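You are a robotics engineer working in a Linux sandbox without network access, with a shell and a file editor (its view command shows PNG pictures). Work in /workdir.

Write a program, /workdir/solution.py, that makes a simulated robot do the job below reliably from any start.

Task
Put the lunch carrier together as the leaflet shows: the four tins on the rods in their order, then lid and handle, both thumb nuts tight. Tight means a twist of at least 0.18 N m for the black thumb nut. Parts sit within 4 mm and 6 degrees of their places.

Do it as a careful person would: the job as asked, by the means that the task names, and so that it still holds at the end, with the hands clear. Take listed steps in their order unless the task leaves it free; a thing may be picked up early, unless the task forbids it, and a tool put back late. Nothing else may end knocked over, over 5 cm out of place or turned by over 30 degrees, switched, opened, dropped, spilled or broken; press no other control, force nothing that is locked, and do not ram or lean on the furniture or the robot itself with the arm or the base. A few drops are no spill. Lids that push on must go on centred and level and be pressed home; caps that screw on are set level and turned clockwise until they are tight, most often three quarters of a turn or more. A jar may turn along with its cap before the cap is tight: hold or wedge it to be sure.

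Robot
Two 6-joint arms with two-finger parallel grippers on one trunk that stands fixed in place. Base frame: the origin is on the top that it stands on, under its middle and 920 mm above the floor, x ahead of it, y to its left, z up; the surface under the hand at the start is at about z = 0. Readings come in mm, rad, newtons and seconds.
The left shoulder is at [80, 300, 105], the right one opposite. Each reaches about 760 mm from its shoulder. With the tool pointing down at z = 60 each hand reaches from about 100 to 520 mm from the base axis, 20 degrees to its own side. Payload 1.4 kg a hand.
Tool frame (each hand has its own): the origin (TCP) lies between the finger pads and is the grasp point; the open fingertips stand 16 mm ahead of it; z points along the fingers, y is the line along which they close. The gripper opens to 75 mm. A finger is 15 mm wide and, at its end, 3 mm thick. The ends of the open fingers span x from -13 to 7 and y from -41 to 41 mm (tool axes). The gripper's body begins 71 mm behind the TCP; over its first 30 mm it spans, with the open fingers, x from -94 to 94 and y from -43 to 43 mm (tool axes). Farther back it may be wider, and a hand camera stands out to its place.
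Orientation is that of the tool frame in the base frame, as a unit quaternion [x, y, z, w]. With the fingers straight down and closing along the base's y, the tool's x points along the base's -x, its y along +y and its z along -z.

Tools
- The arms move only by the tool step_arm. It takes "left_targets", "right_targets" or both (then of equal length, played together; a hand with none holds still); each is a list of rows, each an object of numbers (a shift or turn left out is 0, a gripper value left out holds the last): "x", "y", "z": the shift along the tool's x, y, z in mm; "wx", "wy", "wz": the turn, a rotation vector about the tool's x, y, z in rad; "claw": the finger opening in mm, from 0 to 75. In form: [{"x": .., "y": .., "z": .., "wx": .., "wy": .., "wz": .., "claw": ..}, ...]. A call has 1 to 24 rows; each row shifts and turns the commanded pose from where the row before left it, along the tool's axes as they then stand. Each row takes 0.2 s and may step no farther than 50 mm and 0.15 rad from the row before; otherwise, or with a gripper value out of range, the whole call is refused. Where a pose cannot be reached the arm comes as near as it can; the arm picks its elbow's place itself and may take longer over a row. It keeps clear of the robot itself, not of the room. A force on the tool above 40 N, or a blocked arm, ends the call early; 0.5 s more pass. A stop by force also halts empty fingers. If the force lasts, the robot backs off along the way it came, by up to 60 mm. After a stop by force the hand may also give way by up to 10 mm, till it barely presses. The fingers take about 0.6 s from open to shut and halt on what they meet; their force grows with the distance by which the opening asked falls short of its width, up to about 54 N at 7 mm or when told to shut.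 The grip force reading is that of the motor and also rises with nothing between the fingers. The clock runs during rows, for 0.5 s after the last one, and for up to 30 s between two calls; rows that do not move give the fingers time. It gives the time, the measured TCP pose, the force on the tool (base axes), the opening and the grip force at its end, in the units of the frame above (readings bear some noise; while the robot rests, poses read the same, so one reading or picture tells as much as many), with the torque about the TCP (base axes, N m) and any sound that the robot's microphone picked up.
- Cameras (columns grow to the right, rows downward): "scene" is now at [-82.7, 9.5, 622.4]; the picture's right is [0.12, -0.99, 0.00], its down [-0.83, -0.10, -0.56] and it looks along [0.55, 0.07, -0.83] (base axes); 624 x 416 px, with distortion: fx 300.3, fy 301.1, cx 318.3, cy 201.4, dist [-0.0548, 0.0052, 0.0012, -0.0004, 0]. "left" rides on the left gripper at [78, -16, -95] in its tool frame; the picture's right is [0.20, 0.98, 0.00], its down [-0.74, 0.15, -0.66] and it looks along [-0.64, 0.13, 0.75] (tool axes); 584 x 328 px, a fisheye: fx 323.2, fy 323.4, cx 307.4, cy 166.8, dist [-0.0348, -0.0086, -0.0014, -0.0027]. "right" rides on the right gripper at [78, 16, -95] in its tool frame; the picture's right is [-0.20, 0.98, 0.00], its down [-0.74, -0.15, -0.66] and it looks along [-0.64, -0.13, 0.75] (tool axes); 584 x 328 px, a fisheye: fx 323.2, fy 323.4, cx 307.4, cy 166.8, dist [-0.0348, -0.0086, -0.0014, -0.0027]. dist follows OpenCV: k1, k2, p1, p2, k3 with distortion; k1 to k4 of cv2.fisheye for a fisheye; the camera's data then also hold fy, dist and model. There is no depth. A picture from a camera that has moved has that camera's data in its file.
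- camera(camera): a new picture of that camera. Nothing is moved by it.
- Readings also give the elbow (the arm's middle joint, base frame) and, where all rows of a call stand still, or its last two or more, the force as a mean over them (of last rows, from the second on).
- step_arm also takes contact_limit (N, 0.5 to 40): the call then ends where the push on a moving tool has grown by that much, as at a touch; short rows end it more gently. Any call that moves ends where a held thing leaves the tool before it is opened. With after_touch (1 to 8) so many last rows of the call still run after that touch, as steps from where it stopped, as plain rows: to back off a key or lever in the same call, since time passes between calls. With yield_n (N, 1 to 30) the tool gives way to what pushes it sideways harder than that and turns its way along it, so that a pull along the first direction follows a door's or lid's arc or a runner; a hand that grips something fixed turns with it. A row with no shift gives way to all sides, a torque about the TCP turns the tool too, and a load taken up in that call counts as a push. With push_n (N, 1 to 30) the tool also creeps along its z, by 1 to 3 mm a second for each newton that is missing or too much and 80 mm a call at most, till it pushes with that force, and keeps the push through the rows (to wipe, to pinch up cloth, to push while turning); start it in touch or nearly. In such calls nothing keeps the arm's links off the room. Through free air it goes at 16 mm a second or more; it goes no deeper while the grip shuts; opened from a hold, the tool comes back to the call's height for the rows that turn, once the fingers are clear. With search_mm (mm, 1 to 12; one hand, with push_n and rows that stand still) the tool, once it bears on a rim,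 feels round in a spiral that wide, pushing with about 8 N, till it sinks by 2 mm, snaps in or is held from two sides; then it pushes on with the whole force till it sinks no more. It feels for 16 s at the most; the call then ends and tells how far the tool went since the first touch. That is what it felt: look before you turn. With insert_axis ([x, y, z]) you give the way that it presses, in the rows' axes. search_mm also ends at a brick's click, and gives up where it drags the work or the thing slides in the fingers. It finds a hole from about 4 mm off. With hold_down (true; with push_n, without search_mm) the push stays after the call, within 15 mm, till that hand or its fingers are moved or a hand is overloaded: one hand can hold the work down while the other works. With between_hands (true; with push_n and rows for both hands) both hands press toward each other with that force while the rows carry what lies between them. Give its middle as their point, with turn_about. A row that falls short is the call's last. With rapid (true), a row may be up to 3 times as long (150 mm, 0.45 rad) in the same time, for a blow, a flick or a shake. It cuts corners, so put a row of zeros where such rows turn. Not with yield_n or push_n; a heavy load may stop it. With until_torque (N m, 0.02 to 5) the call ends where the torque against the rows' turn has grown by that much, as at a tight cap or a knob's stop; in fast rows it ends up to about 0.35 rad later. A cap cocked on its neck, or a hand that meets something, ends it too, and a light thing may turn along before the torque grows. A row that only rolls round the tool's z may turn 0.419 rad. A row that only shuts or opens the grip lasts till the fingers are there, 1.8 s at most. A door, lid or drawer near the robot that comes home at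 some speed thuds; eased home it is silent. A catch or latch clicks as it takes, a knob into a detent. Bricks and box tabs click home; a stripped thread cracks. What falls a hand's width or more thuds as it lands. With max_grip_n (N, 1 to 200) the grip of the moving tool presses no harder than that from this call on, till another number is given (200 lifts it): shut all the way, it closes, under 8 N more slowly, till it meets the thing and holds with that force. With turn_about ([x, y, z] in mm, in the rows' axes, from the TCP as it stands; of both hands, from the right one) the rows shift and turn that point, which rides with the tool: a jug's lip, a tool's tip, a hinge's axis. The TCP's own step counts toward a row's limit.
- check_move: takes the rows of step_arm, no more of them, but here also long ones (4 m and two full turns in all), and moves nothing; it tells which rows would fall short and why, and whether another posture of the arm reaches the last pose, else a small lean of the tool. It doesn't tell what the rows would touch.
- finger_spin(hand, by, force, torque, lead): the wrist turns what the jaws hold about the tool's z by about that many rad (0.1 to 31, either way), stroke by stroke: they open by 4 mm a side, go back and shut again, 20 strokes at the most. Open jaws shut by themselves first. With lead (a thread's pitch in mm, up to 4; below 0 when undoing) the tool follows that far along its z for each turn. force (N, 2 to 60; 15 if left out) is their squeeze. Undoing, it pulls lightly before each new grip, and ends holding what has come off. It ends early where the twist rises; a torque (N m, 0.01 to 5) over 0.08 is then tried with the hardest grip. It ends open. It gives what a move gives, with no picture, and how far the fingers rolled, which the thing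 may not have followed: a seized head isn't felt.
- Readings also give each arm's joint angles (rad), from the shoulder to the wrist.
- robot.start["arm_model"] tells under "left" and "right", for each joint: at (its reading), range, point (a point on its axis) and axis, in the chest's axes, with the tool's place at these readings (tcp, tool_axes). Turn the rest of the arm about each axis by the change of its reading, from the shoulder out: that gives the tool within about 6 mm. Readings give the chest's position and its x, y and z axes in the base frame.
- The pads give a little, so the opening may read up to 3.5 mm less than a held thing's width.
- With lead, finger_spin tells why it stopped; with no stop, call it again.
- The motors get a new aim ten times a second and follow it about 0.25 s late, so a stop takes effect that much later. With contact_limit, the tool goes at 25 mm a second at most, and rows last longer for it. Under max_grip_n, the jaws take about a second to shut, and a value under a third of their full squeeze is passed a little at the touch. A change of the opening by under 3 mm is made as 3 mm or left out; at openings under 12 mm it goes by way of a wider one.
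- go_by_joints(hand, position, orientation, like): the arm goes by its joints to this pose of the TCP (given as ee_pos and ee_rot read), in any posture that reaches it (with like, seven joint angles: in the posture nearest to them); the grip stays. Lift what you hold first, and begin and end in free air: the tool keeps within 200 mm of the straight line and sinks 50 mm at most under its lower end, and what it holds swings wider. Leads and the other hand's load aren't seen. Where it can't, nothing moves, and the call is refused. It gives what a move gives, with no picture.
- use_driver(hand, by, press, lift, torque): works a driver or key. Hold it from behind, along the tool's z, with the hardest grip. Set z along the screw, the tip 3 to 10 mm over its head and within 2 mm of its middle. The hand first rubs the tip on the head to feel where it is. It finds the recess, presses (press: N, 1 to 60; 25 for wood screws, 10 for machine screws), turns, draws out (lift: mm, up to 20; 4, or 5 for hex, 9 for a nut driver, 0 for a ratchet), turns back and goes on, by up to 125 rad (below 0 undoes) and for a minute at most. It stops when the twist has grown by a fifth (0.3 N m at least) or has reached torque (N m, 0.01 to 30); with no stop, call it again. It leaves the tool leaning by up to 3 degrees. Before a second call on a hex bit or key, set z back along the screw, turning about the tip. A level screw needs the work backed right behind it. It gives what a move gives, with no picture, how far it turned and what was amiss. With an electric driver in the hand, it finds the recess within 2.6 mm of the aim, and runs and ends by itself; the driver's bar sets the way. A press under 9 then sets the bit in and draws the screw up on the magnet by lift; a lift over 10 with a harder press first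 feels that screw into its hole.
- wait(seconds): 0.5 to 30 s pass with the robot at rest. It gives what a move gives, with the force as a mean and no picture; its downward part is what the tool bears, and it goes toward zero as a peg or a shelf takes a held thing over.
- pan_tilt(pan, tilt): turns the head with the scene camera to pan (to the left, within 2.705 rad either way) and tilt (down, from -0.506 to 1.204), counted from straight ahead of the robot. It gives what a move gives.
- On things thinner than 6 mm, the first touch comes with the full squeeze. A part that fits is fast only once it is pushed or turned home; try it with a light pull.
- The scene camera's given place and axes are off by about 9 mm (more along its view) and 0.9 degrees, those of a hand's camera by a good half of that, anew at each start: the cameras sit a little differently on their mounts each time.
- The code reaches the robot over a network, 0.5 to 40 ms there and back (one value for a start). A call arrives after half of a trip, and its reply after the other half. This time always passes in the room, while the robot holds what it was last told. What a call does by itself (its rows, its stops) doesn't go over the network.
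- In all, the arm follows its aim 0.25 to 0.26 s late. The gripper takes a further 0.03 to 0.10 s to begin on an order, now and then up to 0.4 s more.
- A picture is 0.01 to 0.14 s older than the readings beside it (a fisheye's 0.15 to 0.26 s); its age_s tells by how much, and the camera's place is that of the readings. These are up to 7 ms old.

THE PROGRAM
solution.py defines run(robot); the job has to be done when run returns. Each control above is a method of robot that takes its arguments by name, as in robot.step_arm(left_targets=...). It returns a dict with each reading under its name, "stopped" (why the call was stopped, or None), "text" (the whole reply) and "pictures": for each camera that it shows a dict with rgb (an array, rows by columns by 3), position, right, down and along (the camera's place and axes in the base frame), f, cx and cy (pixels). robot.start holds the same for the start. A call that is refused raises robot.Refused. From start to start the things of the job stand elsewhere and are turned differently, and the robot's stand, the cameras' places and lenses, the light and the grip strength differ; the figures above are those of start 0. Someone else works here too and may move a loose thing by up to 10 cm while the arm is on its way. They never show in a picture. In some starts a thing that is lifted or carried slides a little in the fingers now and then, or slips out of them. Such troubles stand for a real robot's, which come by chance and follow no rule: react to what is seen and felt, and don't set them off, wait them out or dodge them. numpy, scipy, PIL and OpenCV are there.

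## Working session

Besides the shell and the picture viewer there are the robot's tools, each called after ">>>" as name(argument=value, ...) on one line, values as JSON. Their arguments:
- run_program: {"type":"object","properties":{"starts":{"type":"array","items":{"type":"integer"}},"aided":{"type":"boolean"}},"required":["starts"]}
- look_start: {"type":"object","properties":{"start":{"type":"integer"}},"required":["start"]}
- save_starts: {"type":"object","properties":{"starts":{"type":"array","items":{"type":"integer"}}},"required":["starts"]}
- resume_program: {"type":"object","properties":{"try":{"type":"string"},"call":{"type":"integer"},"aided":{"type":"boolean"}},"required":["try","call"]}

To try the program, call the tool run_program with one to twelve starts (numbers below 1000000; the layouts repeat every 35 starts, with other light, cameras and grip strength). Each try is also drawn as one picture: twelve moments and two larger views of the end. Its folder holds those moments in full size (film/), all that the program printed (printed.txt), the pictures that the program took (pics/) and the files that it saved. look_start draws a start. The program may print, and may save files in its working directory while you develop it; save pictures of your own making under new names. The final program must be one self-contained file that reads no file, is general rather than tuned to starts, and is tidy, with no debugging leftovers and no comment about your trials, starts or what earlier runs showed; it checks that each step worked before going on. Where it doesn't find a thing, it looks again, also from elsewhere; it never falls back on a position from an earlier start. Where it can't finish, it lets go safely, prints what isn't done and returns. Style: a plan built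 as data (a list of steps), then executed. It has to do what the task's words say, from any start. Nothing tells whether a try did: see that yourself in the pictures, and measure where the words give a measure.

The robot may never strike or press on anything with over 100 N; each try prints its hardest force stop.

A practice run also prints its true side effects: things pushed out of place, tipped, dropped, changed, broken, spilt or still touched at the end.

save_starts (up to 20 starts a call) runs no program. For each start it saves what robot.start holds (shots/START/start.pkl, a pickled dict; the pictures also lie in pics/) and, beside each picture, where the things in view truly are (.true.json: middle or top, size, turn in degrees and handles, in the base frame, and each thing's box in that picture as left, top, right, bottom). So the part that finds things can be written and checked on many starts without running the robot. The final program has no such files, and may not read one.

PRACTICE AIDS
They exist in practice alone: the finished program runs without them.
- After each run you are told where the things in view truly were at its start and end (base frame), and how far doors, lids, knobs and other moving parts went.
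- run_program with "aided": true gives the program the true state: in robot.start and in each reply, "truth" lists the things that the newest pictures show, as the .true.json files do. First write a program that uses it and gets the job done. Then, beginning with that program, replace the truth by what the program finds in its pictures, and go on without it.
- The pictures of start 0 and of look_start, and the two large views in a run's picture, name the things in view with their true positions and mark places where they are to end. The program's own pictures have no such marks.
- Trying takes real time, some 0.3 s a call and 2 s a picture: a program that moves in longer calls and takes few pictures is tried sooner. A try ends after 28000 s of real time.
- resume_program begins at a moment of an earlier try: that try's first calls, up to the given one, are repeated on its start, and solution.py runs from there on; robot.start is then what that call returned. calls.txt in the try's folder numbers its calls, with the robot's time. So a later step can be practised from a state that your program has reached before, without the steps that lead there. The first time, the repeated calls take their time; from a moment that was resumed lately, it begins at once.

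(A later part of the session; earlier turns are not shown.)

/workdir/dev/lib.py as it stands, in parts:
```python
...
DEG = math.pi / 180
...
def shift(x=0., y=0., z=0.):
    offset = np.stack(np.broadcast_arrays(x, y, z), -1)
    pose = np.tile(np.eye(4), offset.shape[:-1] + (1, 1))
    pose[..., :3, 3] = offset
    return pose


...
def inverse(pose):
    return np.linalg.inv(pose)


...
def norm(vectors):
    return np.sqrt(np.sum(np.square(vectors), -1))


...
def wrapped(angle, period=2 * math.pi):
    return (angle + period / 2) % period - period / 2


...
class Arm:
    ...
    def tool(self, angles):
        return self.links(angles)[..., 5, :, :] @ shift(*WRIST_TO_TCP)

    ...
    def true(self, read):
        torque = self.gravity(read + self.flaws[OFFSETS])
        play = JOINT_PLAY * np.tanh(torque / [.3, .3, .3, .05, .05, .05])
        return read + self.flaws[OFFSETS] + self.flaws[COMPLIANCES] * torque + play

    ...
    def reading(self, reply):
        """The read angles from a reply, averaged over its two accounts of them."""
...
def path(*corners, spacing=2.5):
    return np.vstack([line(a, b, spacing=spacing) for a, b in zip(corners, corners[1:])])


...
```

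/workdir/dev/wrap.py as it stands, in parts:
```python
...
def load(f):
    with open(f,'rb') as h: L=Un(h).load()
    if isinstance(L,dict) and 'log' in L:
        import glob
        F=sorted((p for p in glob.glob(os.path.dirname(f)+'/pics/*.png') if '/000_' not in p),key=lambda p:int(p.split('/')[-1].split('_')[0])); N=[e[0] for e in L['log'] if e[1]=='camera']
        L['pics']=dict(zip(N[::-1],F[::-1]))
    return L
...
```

```bash
cd /workdir; grep -E '^(  G|  S|turners)' runs/031_start113/printed.txt | sed 's/TRUE.*//' | awk '/^  G/{printf "%s", $0; next} {print}' | cut -c1-210 | awk 'NR<=8 || NR%3==0 || NR>44' | head -50
```

```text
turners [('left', 75, -3, 45), ('right', 85, 82, 45)]
  G [934] l left4.50 b-4.1 off[-4.9  0.7] o25.2 | r left4.50 b-2.2 off[ 0.2 -1.5] o25.5 yaw 83.8   S [936] lim 0.30 l 44:0 | r 43:0 -> loose ['l', 'r']
  G [940] l left4.38 b1.4 off[5.5 6. ] o25.5 | r left4.38 b0.4 off[-6.9  6.2] o25.5 yaw 79.8   S [942] lim 0.30 l 44:-2 | r 43:0 -> loose ['l', 'r']
  G [946] l left4.25 b0.9 off[2.2 5.2] o25.8 | r left4.26 b2.2 off[-6.2  6. ] o25.8 yaw 81.5   S [948] lim 0.30 l 44:1 | r 42:1 -> loose ['l', 'r']
  G [952] l left4.13 b1.5 off[6.2 6.6] o25.8 | r left4.14 b2.0 off[-6.8  7.4] o25.2 yaw 80.4   S [954] lim 0.30 l 44:0 | r 44:4 -> loose ['l', 'r']
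  G [958] l left4.01 b-1.1 off[0.1 5.8] o25.2 | r left4.02 b1.2 off[-6.   5.3] o25.8 yaw 81.9   S [960] lim 0.30 l 44:-10 | r 43:3 -> loose ['l', 'r']
  G [964] l left3.88 b-0.6 off[2.9 5.2] o25.8 | r left3.90 b1.6 off[-6.   5.6] o25.2 yaw 81.5   S [966] lim 0.30 l 44:4 | r 43:1 -> loose ['l', 'r']
  G [970] l left3.76 b1.5 off[4.8 4.9] o25.8 | r left3.78 b0.3 off[-5.7  5.2] o25.8 yaw 81.1   S [972] lim 0.30 l 44:4 | r 44:-1 -> loose ['l', 'r']
  G [976] l left3.63 b1.4 off[1.8 3.1] o25.2 | r left3.65 b2.2 off[-3.7  2.8] o25.5 yaw 83.3   S [978] lim 0.30 l 44:0 | r 43:0 -> loose ['l', 'r']
  G [994] l left3.26 b-0.3 off[-3.2 -1.2] o25.5 | r left3.28 b0.8 off[ 1.8 -2.8] o25.5 yaw 86.1   S [996] lim 0.30 l 44:-6 | r 44:0 -> loose ['l', 'r']
  G [1012] l left2.89 b2.0 off[2.8 1.7] o25.8 | r left2.91 b0.4 off[-0.1  0.8] o25.8 yaw 83.8   S [1014] lim 0.30 l 44:-2 | r 44:-3 -> loose ['l', 'r']
  G [1030] l left2.51 b1.3 off[2.2 1. ] o25.5 | r left2.55 b1.8 off[-0.3  2.4] o25.2 yaw 83.7   S [1032] lim 0.30 l 44:-5 | r 43:1 -> loose ['l', 'r']
  G [1048] l left2.14 b1.3 off[0.3 0.3] o25.5 | r left2.19 b1.0 off[-1.1  0.5] o25.8 yaw 84.3   S [1050] lim 0.30 l 44:-3 | r 43:1 -> loose ['l', 'r']
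  G [1066] l left1.77 b2.0 off[-1.1 -0.5] o25.8 | r left1.82 b1.0 off[-0.5 -0.6] o25.8 yaw 85.3   S [1068] lim 0.30 l 44:-2 | r 43:1 -> loose ['l', 'r']
  G [1084] l left1.39 b1.3 off[0.6 0.5] o25.8 | r left1.46 b1.5 off[-1.3  1.7] o25.2 yaw 84.0   S [1086] lim 0.30 l 44:-1 | r 43:2 -> loose ['l', 'r']
  G [1102] l left1.02 b-0.1 off[-1.3 -0.3] o25.2 | r left1.10 b0.6 off[-1.4 -0.8] o25.8 yaw 84.8   S [1104] lim 0.30 l 44:-2 | r 45:0 -> loose ['l', 'r']
  G [1123] l left0.64 b1.0 off[1.4 0.6] o25.8 | r left0.73 b0.7 off[-0.7  1.5] o25.5 yaw 84.0   S [1128] lim 0.30 l 9:2 21:3 32:2 44:-5 | r 10:-5 20:-7 32:-6 43:-2 -> loose ['l', 'r']
  G [1150] l left0.27 b0.7 off[-1.8 -1. ] o25.8 | r left0.36 b0.6 off[ 0.9 -1.7] o25.5 yaw 85.6   S [1155] lim 0.30 l 9:1 20:-1 32:-5 44:-4 | r 10:-4 21:0 32:-4 43:-1 -> loose ['l', 'r']
  G [1177] l left-0.11 b0.1 off[-2.3 -0.7] o25.2 | r left-0.00 b3.9 off[ 2.2 -0.5] o25.8 yaw 86.0   S [1182] lim 0.30 l 9:-3 21:-1 32:1 44:-1 | r 10:-4 21:1 32:-5 43:0 -> loose ['l', 'r']
  G [1204] l left-0.48 b0.9 off[1.4 0.2] o25.8 | r left-0.37 b-0.2 off[ 1.3 -1. ] o25.2 yaw 84.6   S [1209] lim 0.30 l 9:3 20:-8 32:2 44:1 | r 10:-1 21:-4 33:-5 44:-2 -> loose ['l', 'r']
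  G [1231] l left-0.86 b0.9 off[-0.2  2.6] o25.8 | r left-0.74 b1.8 off[-0.7  0.9] o25.8 yaw 84.4   S [1236] lim 0.30 l 8:-4 20:1 31:-1 44:1 | r 9:0 20:-3 32:-4 44:0 -> loose ['l', 'r']
  G [1240] l left-0.98 b1.3 off[0.3 2.1] o25.2 | r left-0.86 b0.2 off[ 0.6 -2.1] o25.5 yaw 84.5   S [1245] lim 0.30 l 8:-1 20:2 32:2 44:-4 | r 9:3 21:0 32:-2 44:0 -> loose ['l', 'r']
  G [1249] l left-1.11 b0.7 off[-1.   0.6] o25.8 | r left-0.98 b3.6 off[1.9 0. ] o25.8 yaw 85.1   S [1254] lim 0.30 l 9:-11 20:-2 32:-1 44:-7 | r 10:-2 21:-7 33:-6 44:-2 -> loose ['l', 'r']
  G [1258] l left-1.24 b2.2 off[2.5 0.1] o25.2 | r left-1.11 b-0.6 off[ 1.  -2.3] o25.5 yaw 84.3   S [1263] lim 0.30 l 9:2 20:1 32:-2 44:-3 | r 10:-2 21:-3 32:2 44:-2 -> loose ['l', 'r']
  G [1267] l left-1.36 b0.1 off[-0.1  2.1] o25.8 | r left-1.23 b1.5 off[-0.2  0.3] o25.5 yaw 84.4   S [1272] lim 0.30 l 8:-2 20:3 31:3 44:-3 | r 10:0 21:0 32:1 43:0 -> loose ['l', 'r']
  G [1276] l left-1.49 b3.0 off[3.3 3.6] o25.5 | r left-1.35 b3.2 off[-0.7  3.8] o25.8 yaw 83.3   S [1281] lim 0.30 l 9:-1 20:4 32:6 44:-7 | r 9:-4 21:-2 32:0 44:2 -> loose ['l', 'r']
  G [1285] l left-1.61 b6.2 off[6.7 3.8] o25.8 | r left-1.47 b3.0 off[-1.6  3.5] o25.5 yaw 83.3   S [1290] lim 0.30 l 9:12 20:13 33:12 44:1 | r 9:4 20:8 31:6 42:14 -> loose ['l', 'r']
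  G [1294] l left-1.74 b8.3 off[9.2 5.2] o25.2 | r left-1.59 b3.7 off[-2.9  5. ] o25.8 yaw 82.9   S [1299] lim 0.30 l 10:14 21:20 33:19 45:20 | r 8:15 19:10 30:19 42:22 -> loose ['l', 'r']
  G [1303] l left-1.87 b0.7 off[2.7 6.7] o25.8 | r left-1.71 b3.5 off[-5.5  8. ] o25.5 yaw 81.7   S [1308] lim 0.30 l 8:22 19:24 31:29 43:32 | r 8:22 19:17 31:26 42:27 -> loose ['l', 'r']
  G [1312] l left-1.99 b-0.3 off[4.6 5.6] o25.2 | r left-1.83 b2.3 off[-5.5  6.8] o25.8 yaw 80.4   S [1318] lim 0.30 l 9:35 19:33 | r 8:30 19:21 30:30 42:28 -> loose ['r']
  G [1322] l left-2.04 b-0.1 off[3.2 5.7] o25.8 | r left-1.95 b0.9 off[-6.2  5.1] o25.8 yaw 80.9   S [1327] lim 0.30 r 8:11 19:35 30:36 -> loose []
  G [1331] l left-2.04 b-1.0 off[3.6 5.1] o25.8 | r left-2.03 b1.4 off[-7.1  5. ] o25.2 yaw 80.1   S [1336] lim 0.22 l 7:39 17:37 | r 6:47 17:47 -> loose []
```

```bash
cd /workdir; grep -E '^(  G|  S|turners|   \[)' runs/031_start19/printed.txt | awk '/^  G/{sub(/TRUE/,"T"); printf "%s", substr($0,1,150); next} {print}' | cut -c1-260 | head -22; echo; grep -E '^(  G|  S|turners)' runs/031_start198/printed.txt | sed 's/TRUE.*//' | awk '/^  G/{printf "%s", $0; next} {print}' | cut -c1-250 | tail -9
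```

```text
turners [('left', 75, 13, 70), ('right', 85, 97, 70)]
  G [751] l left4.50 b-0.5 off[-0.8  1.6] o25.3 | r left4.50 b-0.1 off[0.8 1.6] o25.3 yaw 102.0 T (333 276 228 y85 t0) (370 120 228 y33 t0) (343 99 35  S [754] lim 0.30 l 34:0 69:0 | r 35:0 70:1 -> loose ['l', 'r']
  G [758] l left4.31 b2.2 off[4.3 3.2] o25.8 | r left4.31 b-0.5 off[-0.7  0.3] o25.3 yaw 101.0 T (339 278 228 y18 t0) (367 120 228 y-38 t0) (343 99 35  S [761] lim 0.30 l 33:3 69:1 | r 35:0 69:1 -> loose ['l', 'r']
  G [765] l left4.11 b-0.5 off[3.  4.9] o26.0 | r left4.11 b0.8 off[-1.6  2.1] o25.8 yaw 100.5 T (339 280 228 y-49 t0) (366 122 228 y-107 t0) (343 99   S [768] lim 0.30 l 33:8 68:0 | r 34:3 69:-1 -> loose ['l', 'r']
  G [772] l left3.92 b2.2 off[4.9 5.9] o25.8 | r left3.92 b1.1 off[-3.3  2.5] o25.8 yaw 100.2 T (340 280 228 y-112 t0) (365 123 228 y-176 t0) (343 99   S [775] lim 0.30 l 32:4 69:-1 | r 34:0 69:2 -> loose ['l', 'r']
  G [779] l left3.72 b2.0 off[5.5 6.4] o25.3 | r left3.73 b3.8 off[-5.   3.6] o25.3 yaw 99.6 T (340 282 228 y-180 t0) (363 123 228 y114 t0) (343 99 35  S [782] lim 0.30 l 32:3 68:2 | r 33:2 68:1 -> loose ['l', 'r']
  G [786] l left3.53 b1.2 off[2.5 6.2] o25.3 | r left3.53 b3.1 off[-4.9  2.7] o25.8 yaw 100.7 T (337 281 228 y115 t0) (363 123 227 y46 t0) (343 99 351  S [789] lim 0.30 l 32:4 69:-4 | r 32:-3 69:0 -> loose ['l', 'r']
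  G [793] l left3.34 b-1.0 off[-3.2  1.3] o25.5 | r left3.34 b3.3 off[-1.3 -0.8] o26.0 yaw 103.8 T (331 277 227 y53 t0) (366 120 227 y-20 t0) (343 99   S [796] lim 0.30 l 32:7 68:2 | r 34:-1 69:0 -> loose ['l', 'r']
  G [800] l left3.14 b-2.1 off[-2.   2.4] o25.8 | r left3.14 b2.3 off[-1.9 -1.5] o25.8 yaw 102.2 T (332 278 227 y-11 t0) (365 121 227 y-83 t0) (343 99  S [803] lim 0.30 l 33:5 69:-10 | r 34:1 71:0 -> loose ['l', 'r']
  G [807] l left2.95 b-0.6 off[-3.1 -0.6] o25.3 | r left2.94 b1.0 off[ 1.7 -5.2] o25.3 yaw 104.4 T (329 275 227 y-66 t0) (368 119 227 y-153 t0) (343 9  S [810] lim 0.30 l 33:1 70:-5 | r 35:-5 71:-3 -> loose ['l', 'r']
  G [814] l left2.75 b-0.5 off[ -2.  -15.9] o23.9 | r left2.74 b0.6 off[11.4 -4.8] o25.1 yaw 106.3 T (316 254 227 y-116 t0) (382 109 227 y145 t0) (343   [817] ["left hand out of reach, approached as far as the arm can: row 1 (row 1: the arm can't take that pos
  S [817] lim 0.30 l 39:8 71:1 | r 35:-5 68:0 -> loose ['l', 'r']
turners [('left', 75, 18, 75), ('right', 85, 102, 75)]
  G [847] l left2.55 b-4.4 off[-3.7 -0.2] o25.8 | r left2.56 b-0.2 off[ 0.4 -0.5] o25.8 yaw 104.8 T (312 267 227 y170 t0) (356 113 227 y78 t0) (343 99  S [850] lim 0.30 l 37:-1 74:-5 | r 37:-5 75:-4 -> loose ['l', 'r']
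  G [854] l left2.35 b-0.0 off[5.1 6. ] o25.8 | r left2.35 b3.6 off[-5.1  3.5] o25.5 yaw 101.5 T (321 274 227 y104 t0) (351 117 226 y4 t0) (343 99 351  S [857] lim 0.30 l 35:1 74:-5 | r 36:1 74:1 -> loose ['l', 'r']
  G [861] l left2.14 b1.0 off[3.4 7. ] o25.5 | r left2.14 b3.6 off[-5.5  4.5] o25.8 yaw 102.6 T (318 275 226 y38 t0) (350 118 226 y-71 t0) (343 99 351  S [864] lim 0.30 l 35:0 74:-5 | r 35:2 74:1 -> loose ['l', 'r']
  G [868] l left1.93 b1.4 off[-1.   2.8] o25.8 | r left1.93 b1.7 off[-2.   0.6] o25.5 yaw 105.3 T (314 270 226 y-37 t0) (353 115 226 y-146 t0) (343 99  S [871] lim 0.30 l 36:-2 74:-3 | r 36:0 74:2 -> loose ['l', 'r']
  G [875] l left1.72 b1.9 off[-0.1  2.7] o26.0 | r left1.73 b2.8 off[-1.2  0.5] o25.8 yaw 105.5 T (315 269 226 y-105 t0) (354 114 226 y138 t0) (343 99  S [878] lim 0.30 l 35:4 74:-1 | r 36:2 75:1 -> loose ['l', 'r']
  G [882] l left1.52 b-1.1 off[-3.8 -0.5] o25.3 | r left1.52 b3.2 off[ 0.4 -0.3] o25.5 yaw 106.5 T (311 267 226 y-174 t0) (356 113 226 y63 t0) (343 99  S [885] lim 0.30 l 36:1 74:-3 | r 36:1 74:2 -> loose ['l', 'r']
  G [889] l left1.31 b1.0 off[0.7 2.4] o25.8 | r left1.31 b2.6 off[-0.9 -0.7] o25.8 yaw 105.2 T (315 269 226 y116 t0) (355 114 225 y-13 t0) (343 99 35  S [892] lim 0.30 l 35:4 74:-7 | r 36:0 75:1 -> loose ['l', 'r']
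  G [896] l left1.10 b-1.7 off[-3.1 -0.4] o26.0 | r left1.10 b2.5 off[ 1.3 -1. ] o25.8 yaw 106.0 T (312 267 225 y49 t0) (356 114 225 y-84 t0) (343 99   S [899] lim 0.30 l 35:-1 73:1 | r 36:3 74:1 -> loose ['l', 'r']
  G [903] l left0.89 b-0.5 off[3.  3.8] o25.5 | r left0.89 b5.3 off[-1.4  1.1] o25.3 yaw 103.7 T (317 271 225 y-21 t0) (354 115 225 y-154 t0) (343 99   S [906] lim 0.30 l 34:1 74:-8 | r 36:1 75:-1 -> loose ['l', 'r']

  G [753] r left-0.51 b-0.0 off[-0.2 -0.8] o25.5 | l left-0.41 b2.1 off[8.8 2.3] o25.8 yaw 96.5   S [763] lim 0.30 l 8:-3 18:-7 28:-1 38:-7 48:-7 58:-2 69:-6 78:-3 89:1 | r 10:-2 20:-1 30:-1 40:-1 50:1 60:-3 70:1 81:4 91:-1 -> loose ['r', 'l']
  G [767] r left-0.76 b-1.1 off[-0.2 -0.2] o25.1 | l left-0.66 b1.4 off[5. 2.] o25.5 yaw 97.8   S [777] lim 0.30 l 8:-4 18:-2 28:-7 38:-5 48:-5 58:-8 68:1 78:1 88:-3 | r 10:-1 20:0 30:1 40:0 50:-3 60:-6 70:-1 80:4 90:-4 -> loose ['r', 'l']
  G [781] r left-1.01 b0.1 off[0.5 0.3] o25.1 | l left-0.91 b-0.5 off[3.  3.1] o25.5 yaw 98.6   S [791] lim 0.30 l 8:-8 18:-2 28:-5 38:-5 47:-4 57:-10 67:-4 77:-13 87:4 | r 10:2 20:3 30:2 40:-5 49:1 60:-10 70:0 80:-2 90:-2 -> loose ['r', 'l']
  G [795] r left-1.26 b-0.3 off[0.6 1. ] o25.1 | l left-1.15 b1.5 off[7.9 3.3] o25.5 yaw 97.7   S [805] lim 0.30 l 8:-3 18:0 28:-4 38:-1 48:-8 58:4 68:-2 78:6 88:3 | r 10:3 20:3 30:4 40:10 50:4 60:3 70:5 80:6 90:8 -> loose ['r', 'l']
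  G [809] r left-1.52 b-0.9 off[ 0.4 -0.7] o25.1 | l left-1.40 b0.8 off[7.5 3.8] o25.1 yaw 97.4   S [819] lim 0.30 l 8:-6 18:0 28:3 38:2 48:7 58:6 68:12 78:17 87:15 | r 9:11 19:18 29:20 39:19 49:17 59:19 69:18 80:19 90:16 -> loose ['r', 'l']
  G [823] r left-1.77 b-0.3 off[-2.  1.] o25.1 | l left-1.65 b-3.5 off[6.3 8.4] o25.5 yaw 95.7   S [834] lim 0.30 l 8:11 17:6 27:11 37:17 46:16 56:17 65:21 74:27 84:40 | r 8:33 17:37 -> loose ['l']
turners [('left', 75, 3, 90), ('right', 75, 95, 90)]
  G [865] l left-1.89 b2.4 off[ 3.7 -1.2] o25.8 | r left-1.82 b-0.9 off[ 1.1 -0.8] o25.8 yaw 89.1   S [870] lim 0.30 l 10:23 20:35 30:30 -> loose []
  G [874] l left-1.97 b-0.3 off[ 0.8 -1. ] o25.5 | r left-1.81 b-0.7 off[ 0.3 -1.3] o25.8 yaw 88.9   S [881] lim 0.22 l 9:37 19:38 | r 6:22 16:18 25:36 36:44 -> loose []
```

```bash
cd /workdir; grep -n -B6 -A6 '\[566\] \["' runs/031_start113/printed.txt | cut -c1-200; echo; grep -n -B6 -A5 '\[302\] \["' runs/031_start125/printed.txt | cut -c1-200; grep -n -A3 'start the left nut$' runs/031_start113/printed.txt | cut -c1-120 | head -3; awk '/checkpoint.*start the left nut/,/checkpoint.*start the right nut/' runs/031_start113/printed.txt | grep -v frame | cut -c1-190 | head -30
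```

```text
99-   fit#74 [536] green tin (334.5 265.0 204.0 yaw -94.59 tilt 3.36) moved [ 0.3 -0.1 -0.1] [ 0.9  0.2 -0.2] sup 0.64 0.57 0.62  [ 2.2  0.2  8.7  2.1  0.2 14.7]
100-   fit#74 [536] frame (335.9 261.6 0.9 yaw 85.40 tilt 0.00) moved [-0.  0.  0.] [ 0.5 -0.1  0. ] sup 0.66 0.63 0.64  
101-   fit#75 [546] green tin (336.4 260.7 198.7 yaw -94.23 tilt 0.18) moved [ 0.  -0.   0.1] [-0.  -0.6 -0.3] sup 0.66 0.52 0.62  [-0.1 -1.4  5.9 -0.1 -0.1  5.4]
102-   fit#75 [546] frame (335.7 261.0 1.7 yaw 85.29 tilt 0.00) moved [ 0.   0.  -0.1] [-0.2 -0.6  0.8] sup 0.70 0.59 0.63  
103-   fit#76 [557] green tin (335.6 261.4 179.4 yaw -94.60 tilt 0.20) moved [-0.1  0.1  0.1] [0.1 0.4 0.3] sup 0.65 0.53 0.61  [  0.3   0.3 -12.3   0.3   0.6 -12.8]
104-   fit#76 [557] frame (336.0 261.2 0.6 yaw 85.30 tilt 0.00) moved [-0. -0.  0.] [ 0.3  0.2 -1.1] sup 0.61 0.63 0.62  
105:   [566] ["left hand out of reach, approached as far as the arm can: row 1 (row 1: the arm can't take that pose from this posture; short by 0.0 mm and 0.052 rad)"]
106-   fit#77 [568] green tin (335.3 260.7 148.9 yaw -93.43 tilt 0.48) moved [0.3 0.4 0.9] [-3.4  0.4  1.3] sup 0.54 0.50 0.52  
107-   fit#78 [570] green tin (335.0 261.5 149.2 yaw -93.80 tilt 0.73) moved [ 0.1  0.2 -0.4] [-0.1  0.7  0. ] sup 0.57 0.50 0.55  
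108-Done: put the green tin on the rods
109-== checkpoint 570 put the green tin on the rods t=1325 real=1652 cpu=289 mem=604
110-   fit#79 [573] lid (399.0 -115.4 4.6 yaw 93.86 tilt 0.03) moved [ 0.   0.  -0.4] [0.2 0.1 1. ] sup 0.80 0.69 0.77  
111-   fit#80 [577] lid (398.5 -115.1 4.6 yaw 93.94 tilt 0.09) moved [0.  0.1 0.1] [-0.5  0.3 -0.3] sup 0.80 0.70 0.78  

50-   fit#44 [264] frame (309.5 217.0 0.7 yaw -83.88 tilt 0.00) moved [ 0.  -0.  -0.3] [ 1.2 -0.   0.4] sup 0.80 0.65 0.69  
51-   fit#45 [273] blue tin (309.5 216.9 199.6 yaw -84.36 tilt 0.21) moved [ 0.  -0.  -0.2] [ 0.1  0.8 -0.2] sup 0.59 0.51 0.57  [-0.1 -0.3  6.6 -0.1  0.5  6.8]
52-   fit#45 [273] frame (309.3 216.8 1.6 yaw -84.06 tilt 0.00) moved [ 0.   0.  -0.2] [-0.2 -0.2  0.8] sup 0.72 0.71 0.71  
53-   fit#46 [287] blue tin (308.4 216.2 178.3 yaw -84.61 tilt 1.45) moved [ 1.2  0.8 -0.4] [-0.4  0.1  0.1] sup 0.65 0.49 0.59  [  1.4   0.  -16.4   1.5  -0.5 -13. ]
54-   fit#46 [287] frame (309.0 217.0 1.7 yaw -84.79 tilt 0.00) moved [ 0.  -0.  -0.7] [-0.3  0.2  0.1] sup 0.67 0.76 0.73  
55-   fit#47 [301] blue tin (308.7 216.9 7.7 yaw -85.23 tilt 0.01) moved [-0.   0.  -0.7] [-0.8  2.5  0. ] sup 0.62 0.49 0.58  
56:   [302] ["left hand out of reach, approached as far as the arm can: row 3 (row 3: the arm would meet the robot's body; short by 7.0 mm and 0.0 rad)"]
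57-   fit#48 [303] blue tin (308.5 217.1 7.6 yaw -85.21 tilt 0.08) moved [0.1 0.  0. ] [-0.1  0.2 -0. ] sup 0.63 0.51 0.59  
58-Done: put the blue tin on the rods
59-== checkpoint 303 put the blue tin on the rods t=698 real=844 cpu=174 mem=622
60-   fit#49 [305] white tin (212.1 -124.4 4.7 yaw 90.18 tilt 0.25) moved [-0.   0.3  0.1] [0.6 0.9 0. ] sup 0.64 0.36 0.57  
61-   fit#50 [308] white tin (212.0 -123.9 5.0 yaw 90.03 tilt 0.30) moved [ 0.2 -0.  -0.2] [0.  0.5 0.3] sup 0.64 0.37 0.57  
150:Done: start the left nut
151-== checkpoint 793 start the left nut t=1761 real=2182 cpu=330 mem=614
152-   fit#104 [798] first nut (191.6 -2.0 4.2 yaw -0.00 tilt 0.11) moved [ 0.1 -0.  -0. ] [ 0.6 -2.3 -0.5] sup 0.51 0.5
== checkpoint 793 start the left nut t=1761 real=2182 cpu=330 mem=614
   fit#104 [798] first nut (191.6 -2.0 4.2 yaw -0.00 tilt 0.11) moved [ 0.1 -0.  -0. ] [ 0.6 -2.3 -0.5] sup 0.51 0.51 0.51  
   fit#105 [801] first nut (191.1 -2.8 4.2 yaw 0.00 tilt 0.33) moved [ 0.2 -0.1  0. ] [-0.5 -0.8  0.2] sup 0.51 0.52 0.51  
   fit#106 [818] first nut (331.3 183.0 239.9 yaw 19.70 tilt 3.43) moved [ 2.6 -2.9 -0. ] [2.5 2.4 0.4] sup 0.42 0.58 0.49  [ 3.3 -1.6 14.7]
   fit#107 [826] first nut (329.3 179.9 231.0 yaw 19.92 tilt 0.58) moved [-0.4 -0.2  0. ] [0.1 0.4 0. ] sup 0.40 0.50 0.44  [-0.5 -0.1  5.8]
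   fit#108 [844] first nut (332.1 179.7 231.8 yaw 19.90 tilt 1.35) moved [-1.3 -0.5 -0. ] [ 1.2 -0.6 -0.6] sup 0.29 0.44 0.35  [-1.6 -3.7  6.8]
   fit#109 [862] first nut (326.6 181.4 231.6 yaw 19.43 tilt 1.12) moved [-0.9 -0.6  0. ] [ 0.2 -0.4  0.2] sup 0.41 0.54 0.46  [-0.1  2.6  7. ]
   fit#110 [880] first nut (328.4 179.5 231.1 yaw 19.65 tilt 1.09) moved [ 0.5 -0.9 -0. ] [-0.3 -0.1  0.2] sup 0.36 0.44 0.39  [-2.1  0.1  6.4]
   fit#111 [898] first nut (329.2 183.0 231.1 yaw 20.14 tilt 1.40) moved [0.8 0.8 0. ] [0.6 0.1 0. ] sup 0.39 0.37 0.38  [1.3 0.2 6.7]
Done: start the right nut
== checkpoint 910 start the right nut t=2002 real=2526 cpu=344 mem=655
```

```bash
cd /workdir; export OMP_NUM_THREADS=1; cat > dev/t70.py <<'E'
from wrap import *
import glob
run=sys.argv[1]; L=load('runs/%s/log.pkl'%run); ck=sorted(glob.glob('runs/%s/ck_*.pkl'%run))[0]; cell=load(ck)
a,b=map(int,sys.argv[2:4])
for n,name,kw,r,st in L['log']:
    if not a<=n<=b: continue
    if name=='camera': print(n,'cam',kw,[(t['name'][-5:],t['centre'],t['yaw'],t['tilt']) for t in r.get('truth') or [] if 'nut' in t['name'] or 'frame' in t['name']]); continue
    out=[]
    for h in cell.hands:
        T=h.tool(h.true(h.reading(r))); W=h.tool(h.true(st[h.name][1]))
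        out.append('%s %s az%.0f want %s F%s o%.0f'%(h.name[0],T[:3,3].round(),math.atan2(T[1,2],T[0,2])/DEG,W[:3,3].round(),np.round(r[h.name+'_force']),r[h.name+'_opening']))
    print(n,' | '.join(out),r['stopped'] or '')
E
python3 dev/t70.py 031_start19 797 820; grep -E 'fit#.*\[(80[0-9]|81[0-9])\]' runs/031_start19/printed.txt | cut -c1-150; echo; awk '/checkpoint.*find the parts/,/checkpoint.*stand the frame/' runs/031_start113/printed.txt | grep -E 'frame|carrier' | cut -c1-120
```

```text
797 l [330. 274. 234.] az12 want [329. 274. 235.] F[-0.  3. -4.] o44 | r [366. 115. 235.] az97 want [367. 116. 234.] F[-6. -4. -2.] o44 
798 cam {'camera': 'left'} [('frame', [349.0, 200.0, 111.0], 101.0, 0), ('b nut', [333.0, 278.0, 227.0], -13.0, 0), ('b nut', [365.0, 121.0, 227.0], -82.0, 0)]
799 cam {'camera': 'right'} [('frame', [349.0, 200.0, 111.0], 101.0, 0), ('b nut', [333.0, 278.0, 227.0], -13.0, 0), ('b nut', [365.0, 121.0, 227.0], -82.0, 0)]
800 l [328. 279. 234.] az14 want [329. 274. 235.] F[-1.  0.  4.] o26 | r [363. 115. 236.] az98 want [367. 116. 234.] F[-4. -3. -0.] o26 
801 l [328. 275. 233.] az-20 want [327. 269. 235.] F[-3.  1. -1.] o26 | r [364. 115. 236.] az64 want [368. 113. 234.] F[-2. -3.  0.] o26 
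802 l [329. 272. 236.] az-56 want [327. 270. 235.] F[-2.  5.  7.] o26 | r [364. 114. 235.] az27 want [365. 116. 234.] F[-4. -9.  1.] o26 
803 l [328. 270. 236.] az-57 want [327. 270. 235.] F[1. 0. 2.] o44 | r [364. 115. 235.] az27 want [365. 116. 234.] F[-3. -4. -1.] o44 
804 l [327. 269. 236.] az12 want [326. 270. 234.] F[1. 2. 1.] o44 | r [370. 112. 235.] az97 want [370. 113. 233.] F[-6. -4. -2.] o44 
805 cam {'camera': 'left'} [('frame', [349.0, 198.0, 111.0], 104.0, 0), ('b nut', [330.0, 275.0, 227.0], -68.0, 0), ('b nut', [368.0, 120.0, 227.0], -151.0, 0)]
806 cam {'camera': 'right'} [('frame', [349.0, 198.0, 111.0], 104.0, 0), ('b nut', [330.0, 275.0, 227.0], -68.0, 0), ('b nut', [368.0, 120.0, 227.0], -151.0, 0)]
807 l [325. 275. 235.] az14 want [326. 270. 234.] F[-2.  3.  1.] o25 | r [367. 112. 234.] az99 want [370. 113. 233.] F[-5. -3. -0.] o25 
808 l [328. 273. 234.] az-21 want [326. 270. 234.] F[-5.  0.  0.] o25 | r [369. 115. 236.] az62 want [368. 116. 233.] F[-1. -6.  0.] o25 
809 l [327. 270. 237.] az-57 want [328. 271. 234.] F[-3.  4.  5.] o25 | r [368. 115. 235.] az27 want [366. 118. 233.] F[-4. -7.  0.] o25 
810 l [327. 270. 236.] az-58 want [328. 271. 234.] F[-0. -1.  2.] o44 | r [368. 117. 233.] az27 want [366. 118. 233.] F[-2. -6. -2.] o44 
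811 l [325. 265. 235.] az12 want [325. 266. 234.] F[ 0.  3. -5.] o44 | r [373. 113. 233.] az97 want [373. 114. 233.] F[-6. -3. -2.] o44 
812 cam {'camera': 'left'} [('frame', [350.0, 183.0, 111.0], 117.0, 0), ('b nut', [314.0, 255.0, 227.0], -109.0, 0), ('b nut', [386.0, 112.0, 227.0], 143.0, 0)]
813 cam {'camera': 'right'} [('frame', [350.0, 183.0, 111.0], 117.0, 0), ('b nut', [314.0, 255.0, 227.0], -109.0, 0), ('b nut', [386.0, 112.0, 227.0], 143.0, 0)]
814 l [326. 260. 235.] az11 want [325. 266. 234.] F[ 1. -0.  0.] o24 | r [376. 113. 233.] az97 want [373. 114. 233.] F[2. 0. 3.] o25 
815 l [325. 263. 235.] az-26 want [327. 275. 234.] F[  4. -10.  -1.] o24 | r [365. 119. 239.] az63 want [364. 118. 233.] F[ 2.  1. -2.] o25 
816 l [322. 269. 235.] az-59 want [328. 277. 234.] F[  0. -11.  -0.] o24 | r [360. 124. 238.] az29 want [362. 120. 233.] F[-2. -4. -0.] o25 
817 l [320. 267. 234.] az-59 want [328. 277. 234.] F[-1. -5. -3.] o44 | r [359. 124. 236.] az29 want [362. 120. 233.] F[ 0. -0.  0.] o44 
818 l [320. 267. 234.] az-60 want [320. 267. 234.] F[-1. -4. -2.] o44 | r [359. 124. 236.] az29 want [362. 120. 233.] F[0. 0. 0.] o44 
819 l [320. 266. 234.] az-60 want [320. 267. 234.] F[ 1. -0.  0.] o58 | r [359. 124. 236.] az29 want [362. 120. 233.] F[ 0. -0.  1.] o44 
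820 l [206. 483. 306.] az52 want [203. 482. 307.] F[ 1. -0. -0.] o58 | r [359. 124. 236.] az29 want [362. 120. 233.] F[-1. -0.  0.] o44 
   fit#119 [805] carrier (341.6 198.8 2.6 yaw -76.81 tilt 0.76) moved [-0.3  0.7 -1.2] [-8.3  4.7 -0.2] sup 0.33 0.26 0.30 NO 
   fit#120 [806] carrier (339.1 197.0 1.5 yaw -74.71 tilt 0.70) moved [-0.   0.7  0.9] [-10.8   2.9  -1.3] sup 0.38 0.24 0.32 NO 
   fit#121 [812] carrier (345.1 188.1 2.1 yaw -75.32 tilt 0.42) moved [-0.3  0.2 -1.7] [-5.2 -4.2 -0.7] sup 0.16 0.25 0.20 NO 
   fit#122 [813] carrier (342.7 185.2 2.5 yaw -69.52 tilt 0.13) moved [ 0.1 -0.1  4.1] [-7.5 -7.2 -0.3] sup 0.37 0.23 0.30 NO 

   fit#0 [67] frame (346.3 252.0 1.8 yaw 134.52 tilt 0.14) moved [ 0.1 -0.1 -1.7] [0.3 0.9 0.9] sup 0.79 0.77 0.78  
   fit#1 [70] frame (346.6 252.7 1.8 yaw 134.23 tilt 0.22) moved [-0.  -0.1 -0.3] [ 0.2  0.6 -0.2] sup 0.84 0.80 0.81  
   fit#2 [141] carrier (311.7 242.7 2.2 yaw 113.73 tilt 0.00) moved [0.  0.  2.3] [-1.7 -1.4  0. ] sup 0.75 0.72 0.73  
   fit#19 [143] frame (309.6 243.1 2.2 yaw 111.17 tilt 0.06) moved [ 0.  -0.1 -2.6] [-2.   0.5 -0. ] sup 0.00 0.66 0.63 
   fit#20 [146] frame (308.5 243.7 2.5 yaw 109.59 tilt 0.03) moved [ 0.   0.1 -1.6] [-1.1  0.5  0.3] sup 0.00 0.66 0.64 
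   fit#21 [216] carrier (336.3 260.3 2.1 yaw 86.98 tilt 0.00) moved [ 0.   0.  -1.1] [-5.4 -1.1  0.9] sup 0.75 0.76 0.76
Done: stand the frame within reach of both hands
== checkpoint 216 stand the frame within reach of both hands t=495 real=619 cpu=150 mem=458
```

```bash
cd /workdir; export OMP_NUM_THREADS=1; cat > dev/t71.py <<'E'
from wrap import *
import glob
for f in sorted(glob.glob(sys.argv[1])):
    L=load(f); cell=load(sorted(glob.glob(os.path.dirname(f)+'/ck_*.pkl'))[0]); prev=None; M=[]; J=[]; last=None; tilt=[]
    for n,name,kw,r,st in L['log']:
        if name=='camera':
            for t in r.get('truth') or []:
                if 'frame' in t['name']: cur=np.array([*t['centre'][:2],t['yaw']])
            continue
        if name!='step_arm': continue
        if kw.get('max_grip_n') and 'left_targets' in kw and 'right_targets' in kw:
            M.append([(inverse(h.tool(h.true(h.reading(prev))))@h.tool(h.true(h.reading(r))))[1,3] for h in cell.hands])
            if last is not None: J.append(norm((cur-last)[:2])+1.4*abs(wrapped(cur[2]-last[2],180)))
            last=cur
        prev=r
    if not M: continue
    M=np.array(M); F=[F for F in L['fits'] if list(F['loose'])[0].name=='carrier' and len(F['shots'])==1]
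    no=sum(' NO ' in l for l in open(os.path.dirname(f)+'/printed.txt') if 'carrier (' in l)
    print(f.split('/')[1],'n',len(M),'close-shift mean',M.mean(0).round(1),'max',np.abs(M).max(0).round(1),'jumps',np.sort(J)[::-1][:4].round(),'looks',len(F),'NO',no)
E
python3 dev/t71.py 'runs/0[23][81]_*/log.pkl'
```

```text
028_start15 n 35 close-shift mean [2.7 1. ] max [4.5 3.4] jumps [11. 10.  9.  8.] looks 74 NO 0
028_start16 n 28 close-shift mean [1.5 1.8] max [4.3 3.7] jumps [10.  9.  7.  7.] looks 64 NO 0
028_start21 n 33 close-shift mean [2.9 0.6] max [5.  2.8] jumps [6. 6. 4. 4.] looks 68 NO 3
028_start25 n 34 close-shift mean [2.1 1.4] max [5.7 4.3] jumps [25. 13. 12. 10.] looks 74 NO 0
028_start28 n 31 close-shift mean [1.5 0.2] max [3.3 4.1] jumps [7. 7. 6. 6.] looks 64 NO 0
028_start30 n 30 close-shift mean [1.9 0.5] max [4.2 3.3] jumps [11.  5.  4.  4.] looks 64 NO 0
028_start32 n 39 close-shift mean [ 0.7 -0.2] max [2.2 1.9] jumps [7. 7. 6. 6.] looks 80 NO 0
028_start34 n 40 close-shift mean [2.4 1.5] max [4.6 3.1] jumps [12. 10.  9.  9.] looks 84 NO 0
028_start90 n 65 close-shift mean [ 1.7 -0.3] max [3.6 2.9] jumps [15.  8.  7.  7.] looks 134 NO 0
031_start113 n 55 close-shift mean [2.3 0.7] max [4.4 2.2] jumps [16. 10.  8.  7.] looks 112 NO 0
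031_start125 n 46 close-shift mean [1.5 2.2] max [5.4 4.2] jumps [14. 10.  8.  8.] looks 94 NO 1
031_start19 n 35 close-shift mean [2.7 0.9] max [6.3 3.6] jumps [33. 32. 14.  9.] looks 74 NO 5
031_start198 n 28 close-shift mean [1.9 0.9] max [4.  2.7] jumps [13. 10. 10.  6.] looks 60 NO 1
```

```bash
cd /workdir; export OMP_NUM_THREADS=1; cat > dev/t72.py <<'E'
from wrap import *
import glob
rows=[]
for f in sorted(glob.glob(sys.argv[1])):
    L=load(f); cell=load(sorted(glob.glob(os.path.dirname(f)+'/ck_*.pkl'))[0]); S=[e for e in L['log'] if e[1]=='step_arm']
    both=lambda kw:'left_targets' in kw and 'right_targets' in kw
    C=[i for i,e in enumerate(S) if e[2].get('max_grip_n') and both(e[2])]
    for k,h in enumerate(cell.hands):
        T=lambda i:h.tool(h.true(h.reading(S[i][3]))); W=lambda i:h.tool(h.true(S[i][4][h.name][1])); N=lambda T:(T@shift(z=4))[:3,3]
        for a,b in zip(C,C[1:]):
            if b-a>14 or not all(both(S[i][2]) for i in range(a,b)): continue
            y=T(b)[:3,1]; rows.append((k,(N(T(b))-N(W(b-1)))@y,(N(T(b-3))-N(T(a)))@y,(N(W(b-3))-N(T(a)))@y,f.split('/')[1][:3]))
for k in (0,1):
  for run in ('028','031'):
    A=np.array([r[1:4] for r in rows if r[0]==k and r[4]==run]); c=A[:,0]; out=[]
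    for cols in ([1],[2],[1,2]):
        w=np.linalg.lstsq(A[:,cols],c,rcond=None)[0]; e=c-A[:,cols]@w; out.append('%s w%s rms %.1f max %.1f'%(cols,w.round(2),np.sqrt(np.mean(e**2)),abs(e).max()))
    print(k,run,len(A),'mean',A.mean(0).round(1),'rms %.1f max %.1f'%(np.sqrt(np.mean(c**2)),abs(c).max()),' | '.join(out))
E
python3 dev/t72.py 'runs/0[23][81]_*/log.pkl'
```

```text
0 028 297 mean [ 1.9 -1.1 -3.3] rms 2.1 max 4.8 [1] w[-0.6] rms 1.7 max 4.8 | [2] w[-0.38] rms 1.3 max 3.7 | [1, 2] w[ 0.16 -0.44] rms 1.3 max 3.8
0 031 149 mean [ 2.3 -1.4 -4.8] rms 2.7 max 5.9 [1] w[-0.49] rms 2.3 max 10.5 | [2] w[-0.32] rms 1.8 max 8.5 | [1, 2] w[ 0.24 -0.41] rms 1.7 max 7.0
1 028 297 mean [ 0.8 -1.  -1.7] rms 1.7 max 4.2 [1] w[-0.13] rms 1.7 max 4.0 | [2] w[-0.29] rms 1.4 max 3.8 | [1, 2] w[ 0.31 -0.49] rms 1.3 max 3.6
1 031 149 mean [ 1.5 -0.3 -2.9] rms 1.8 max 4.0 [1] w[-0.12] rms 1.8 max 4.0 | [2] w[-0.26] rms 1.3 max 4.7 | [1, 2] w[ 0.27 -0.35] rms 1.2 max 3.6
```

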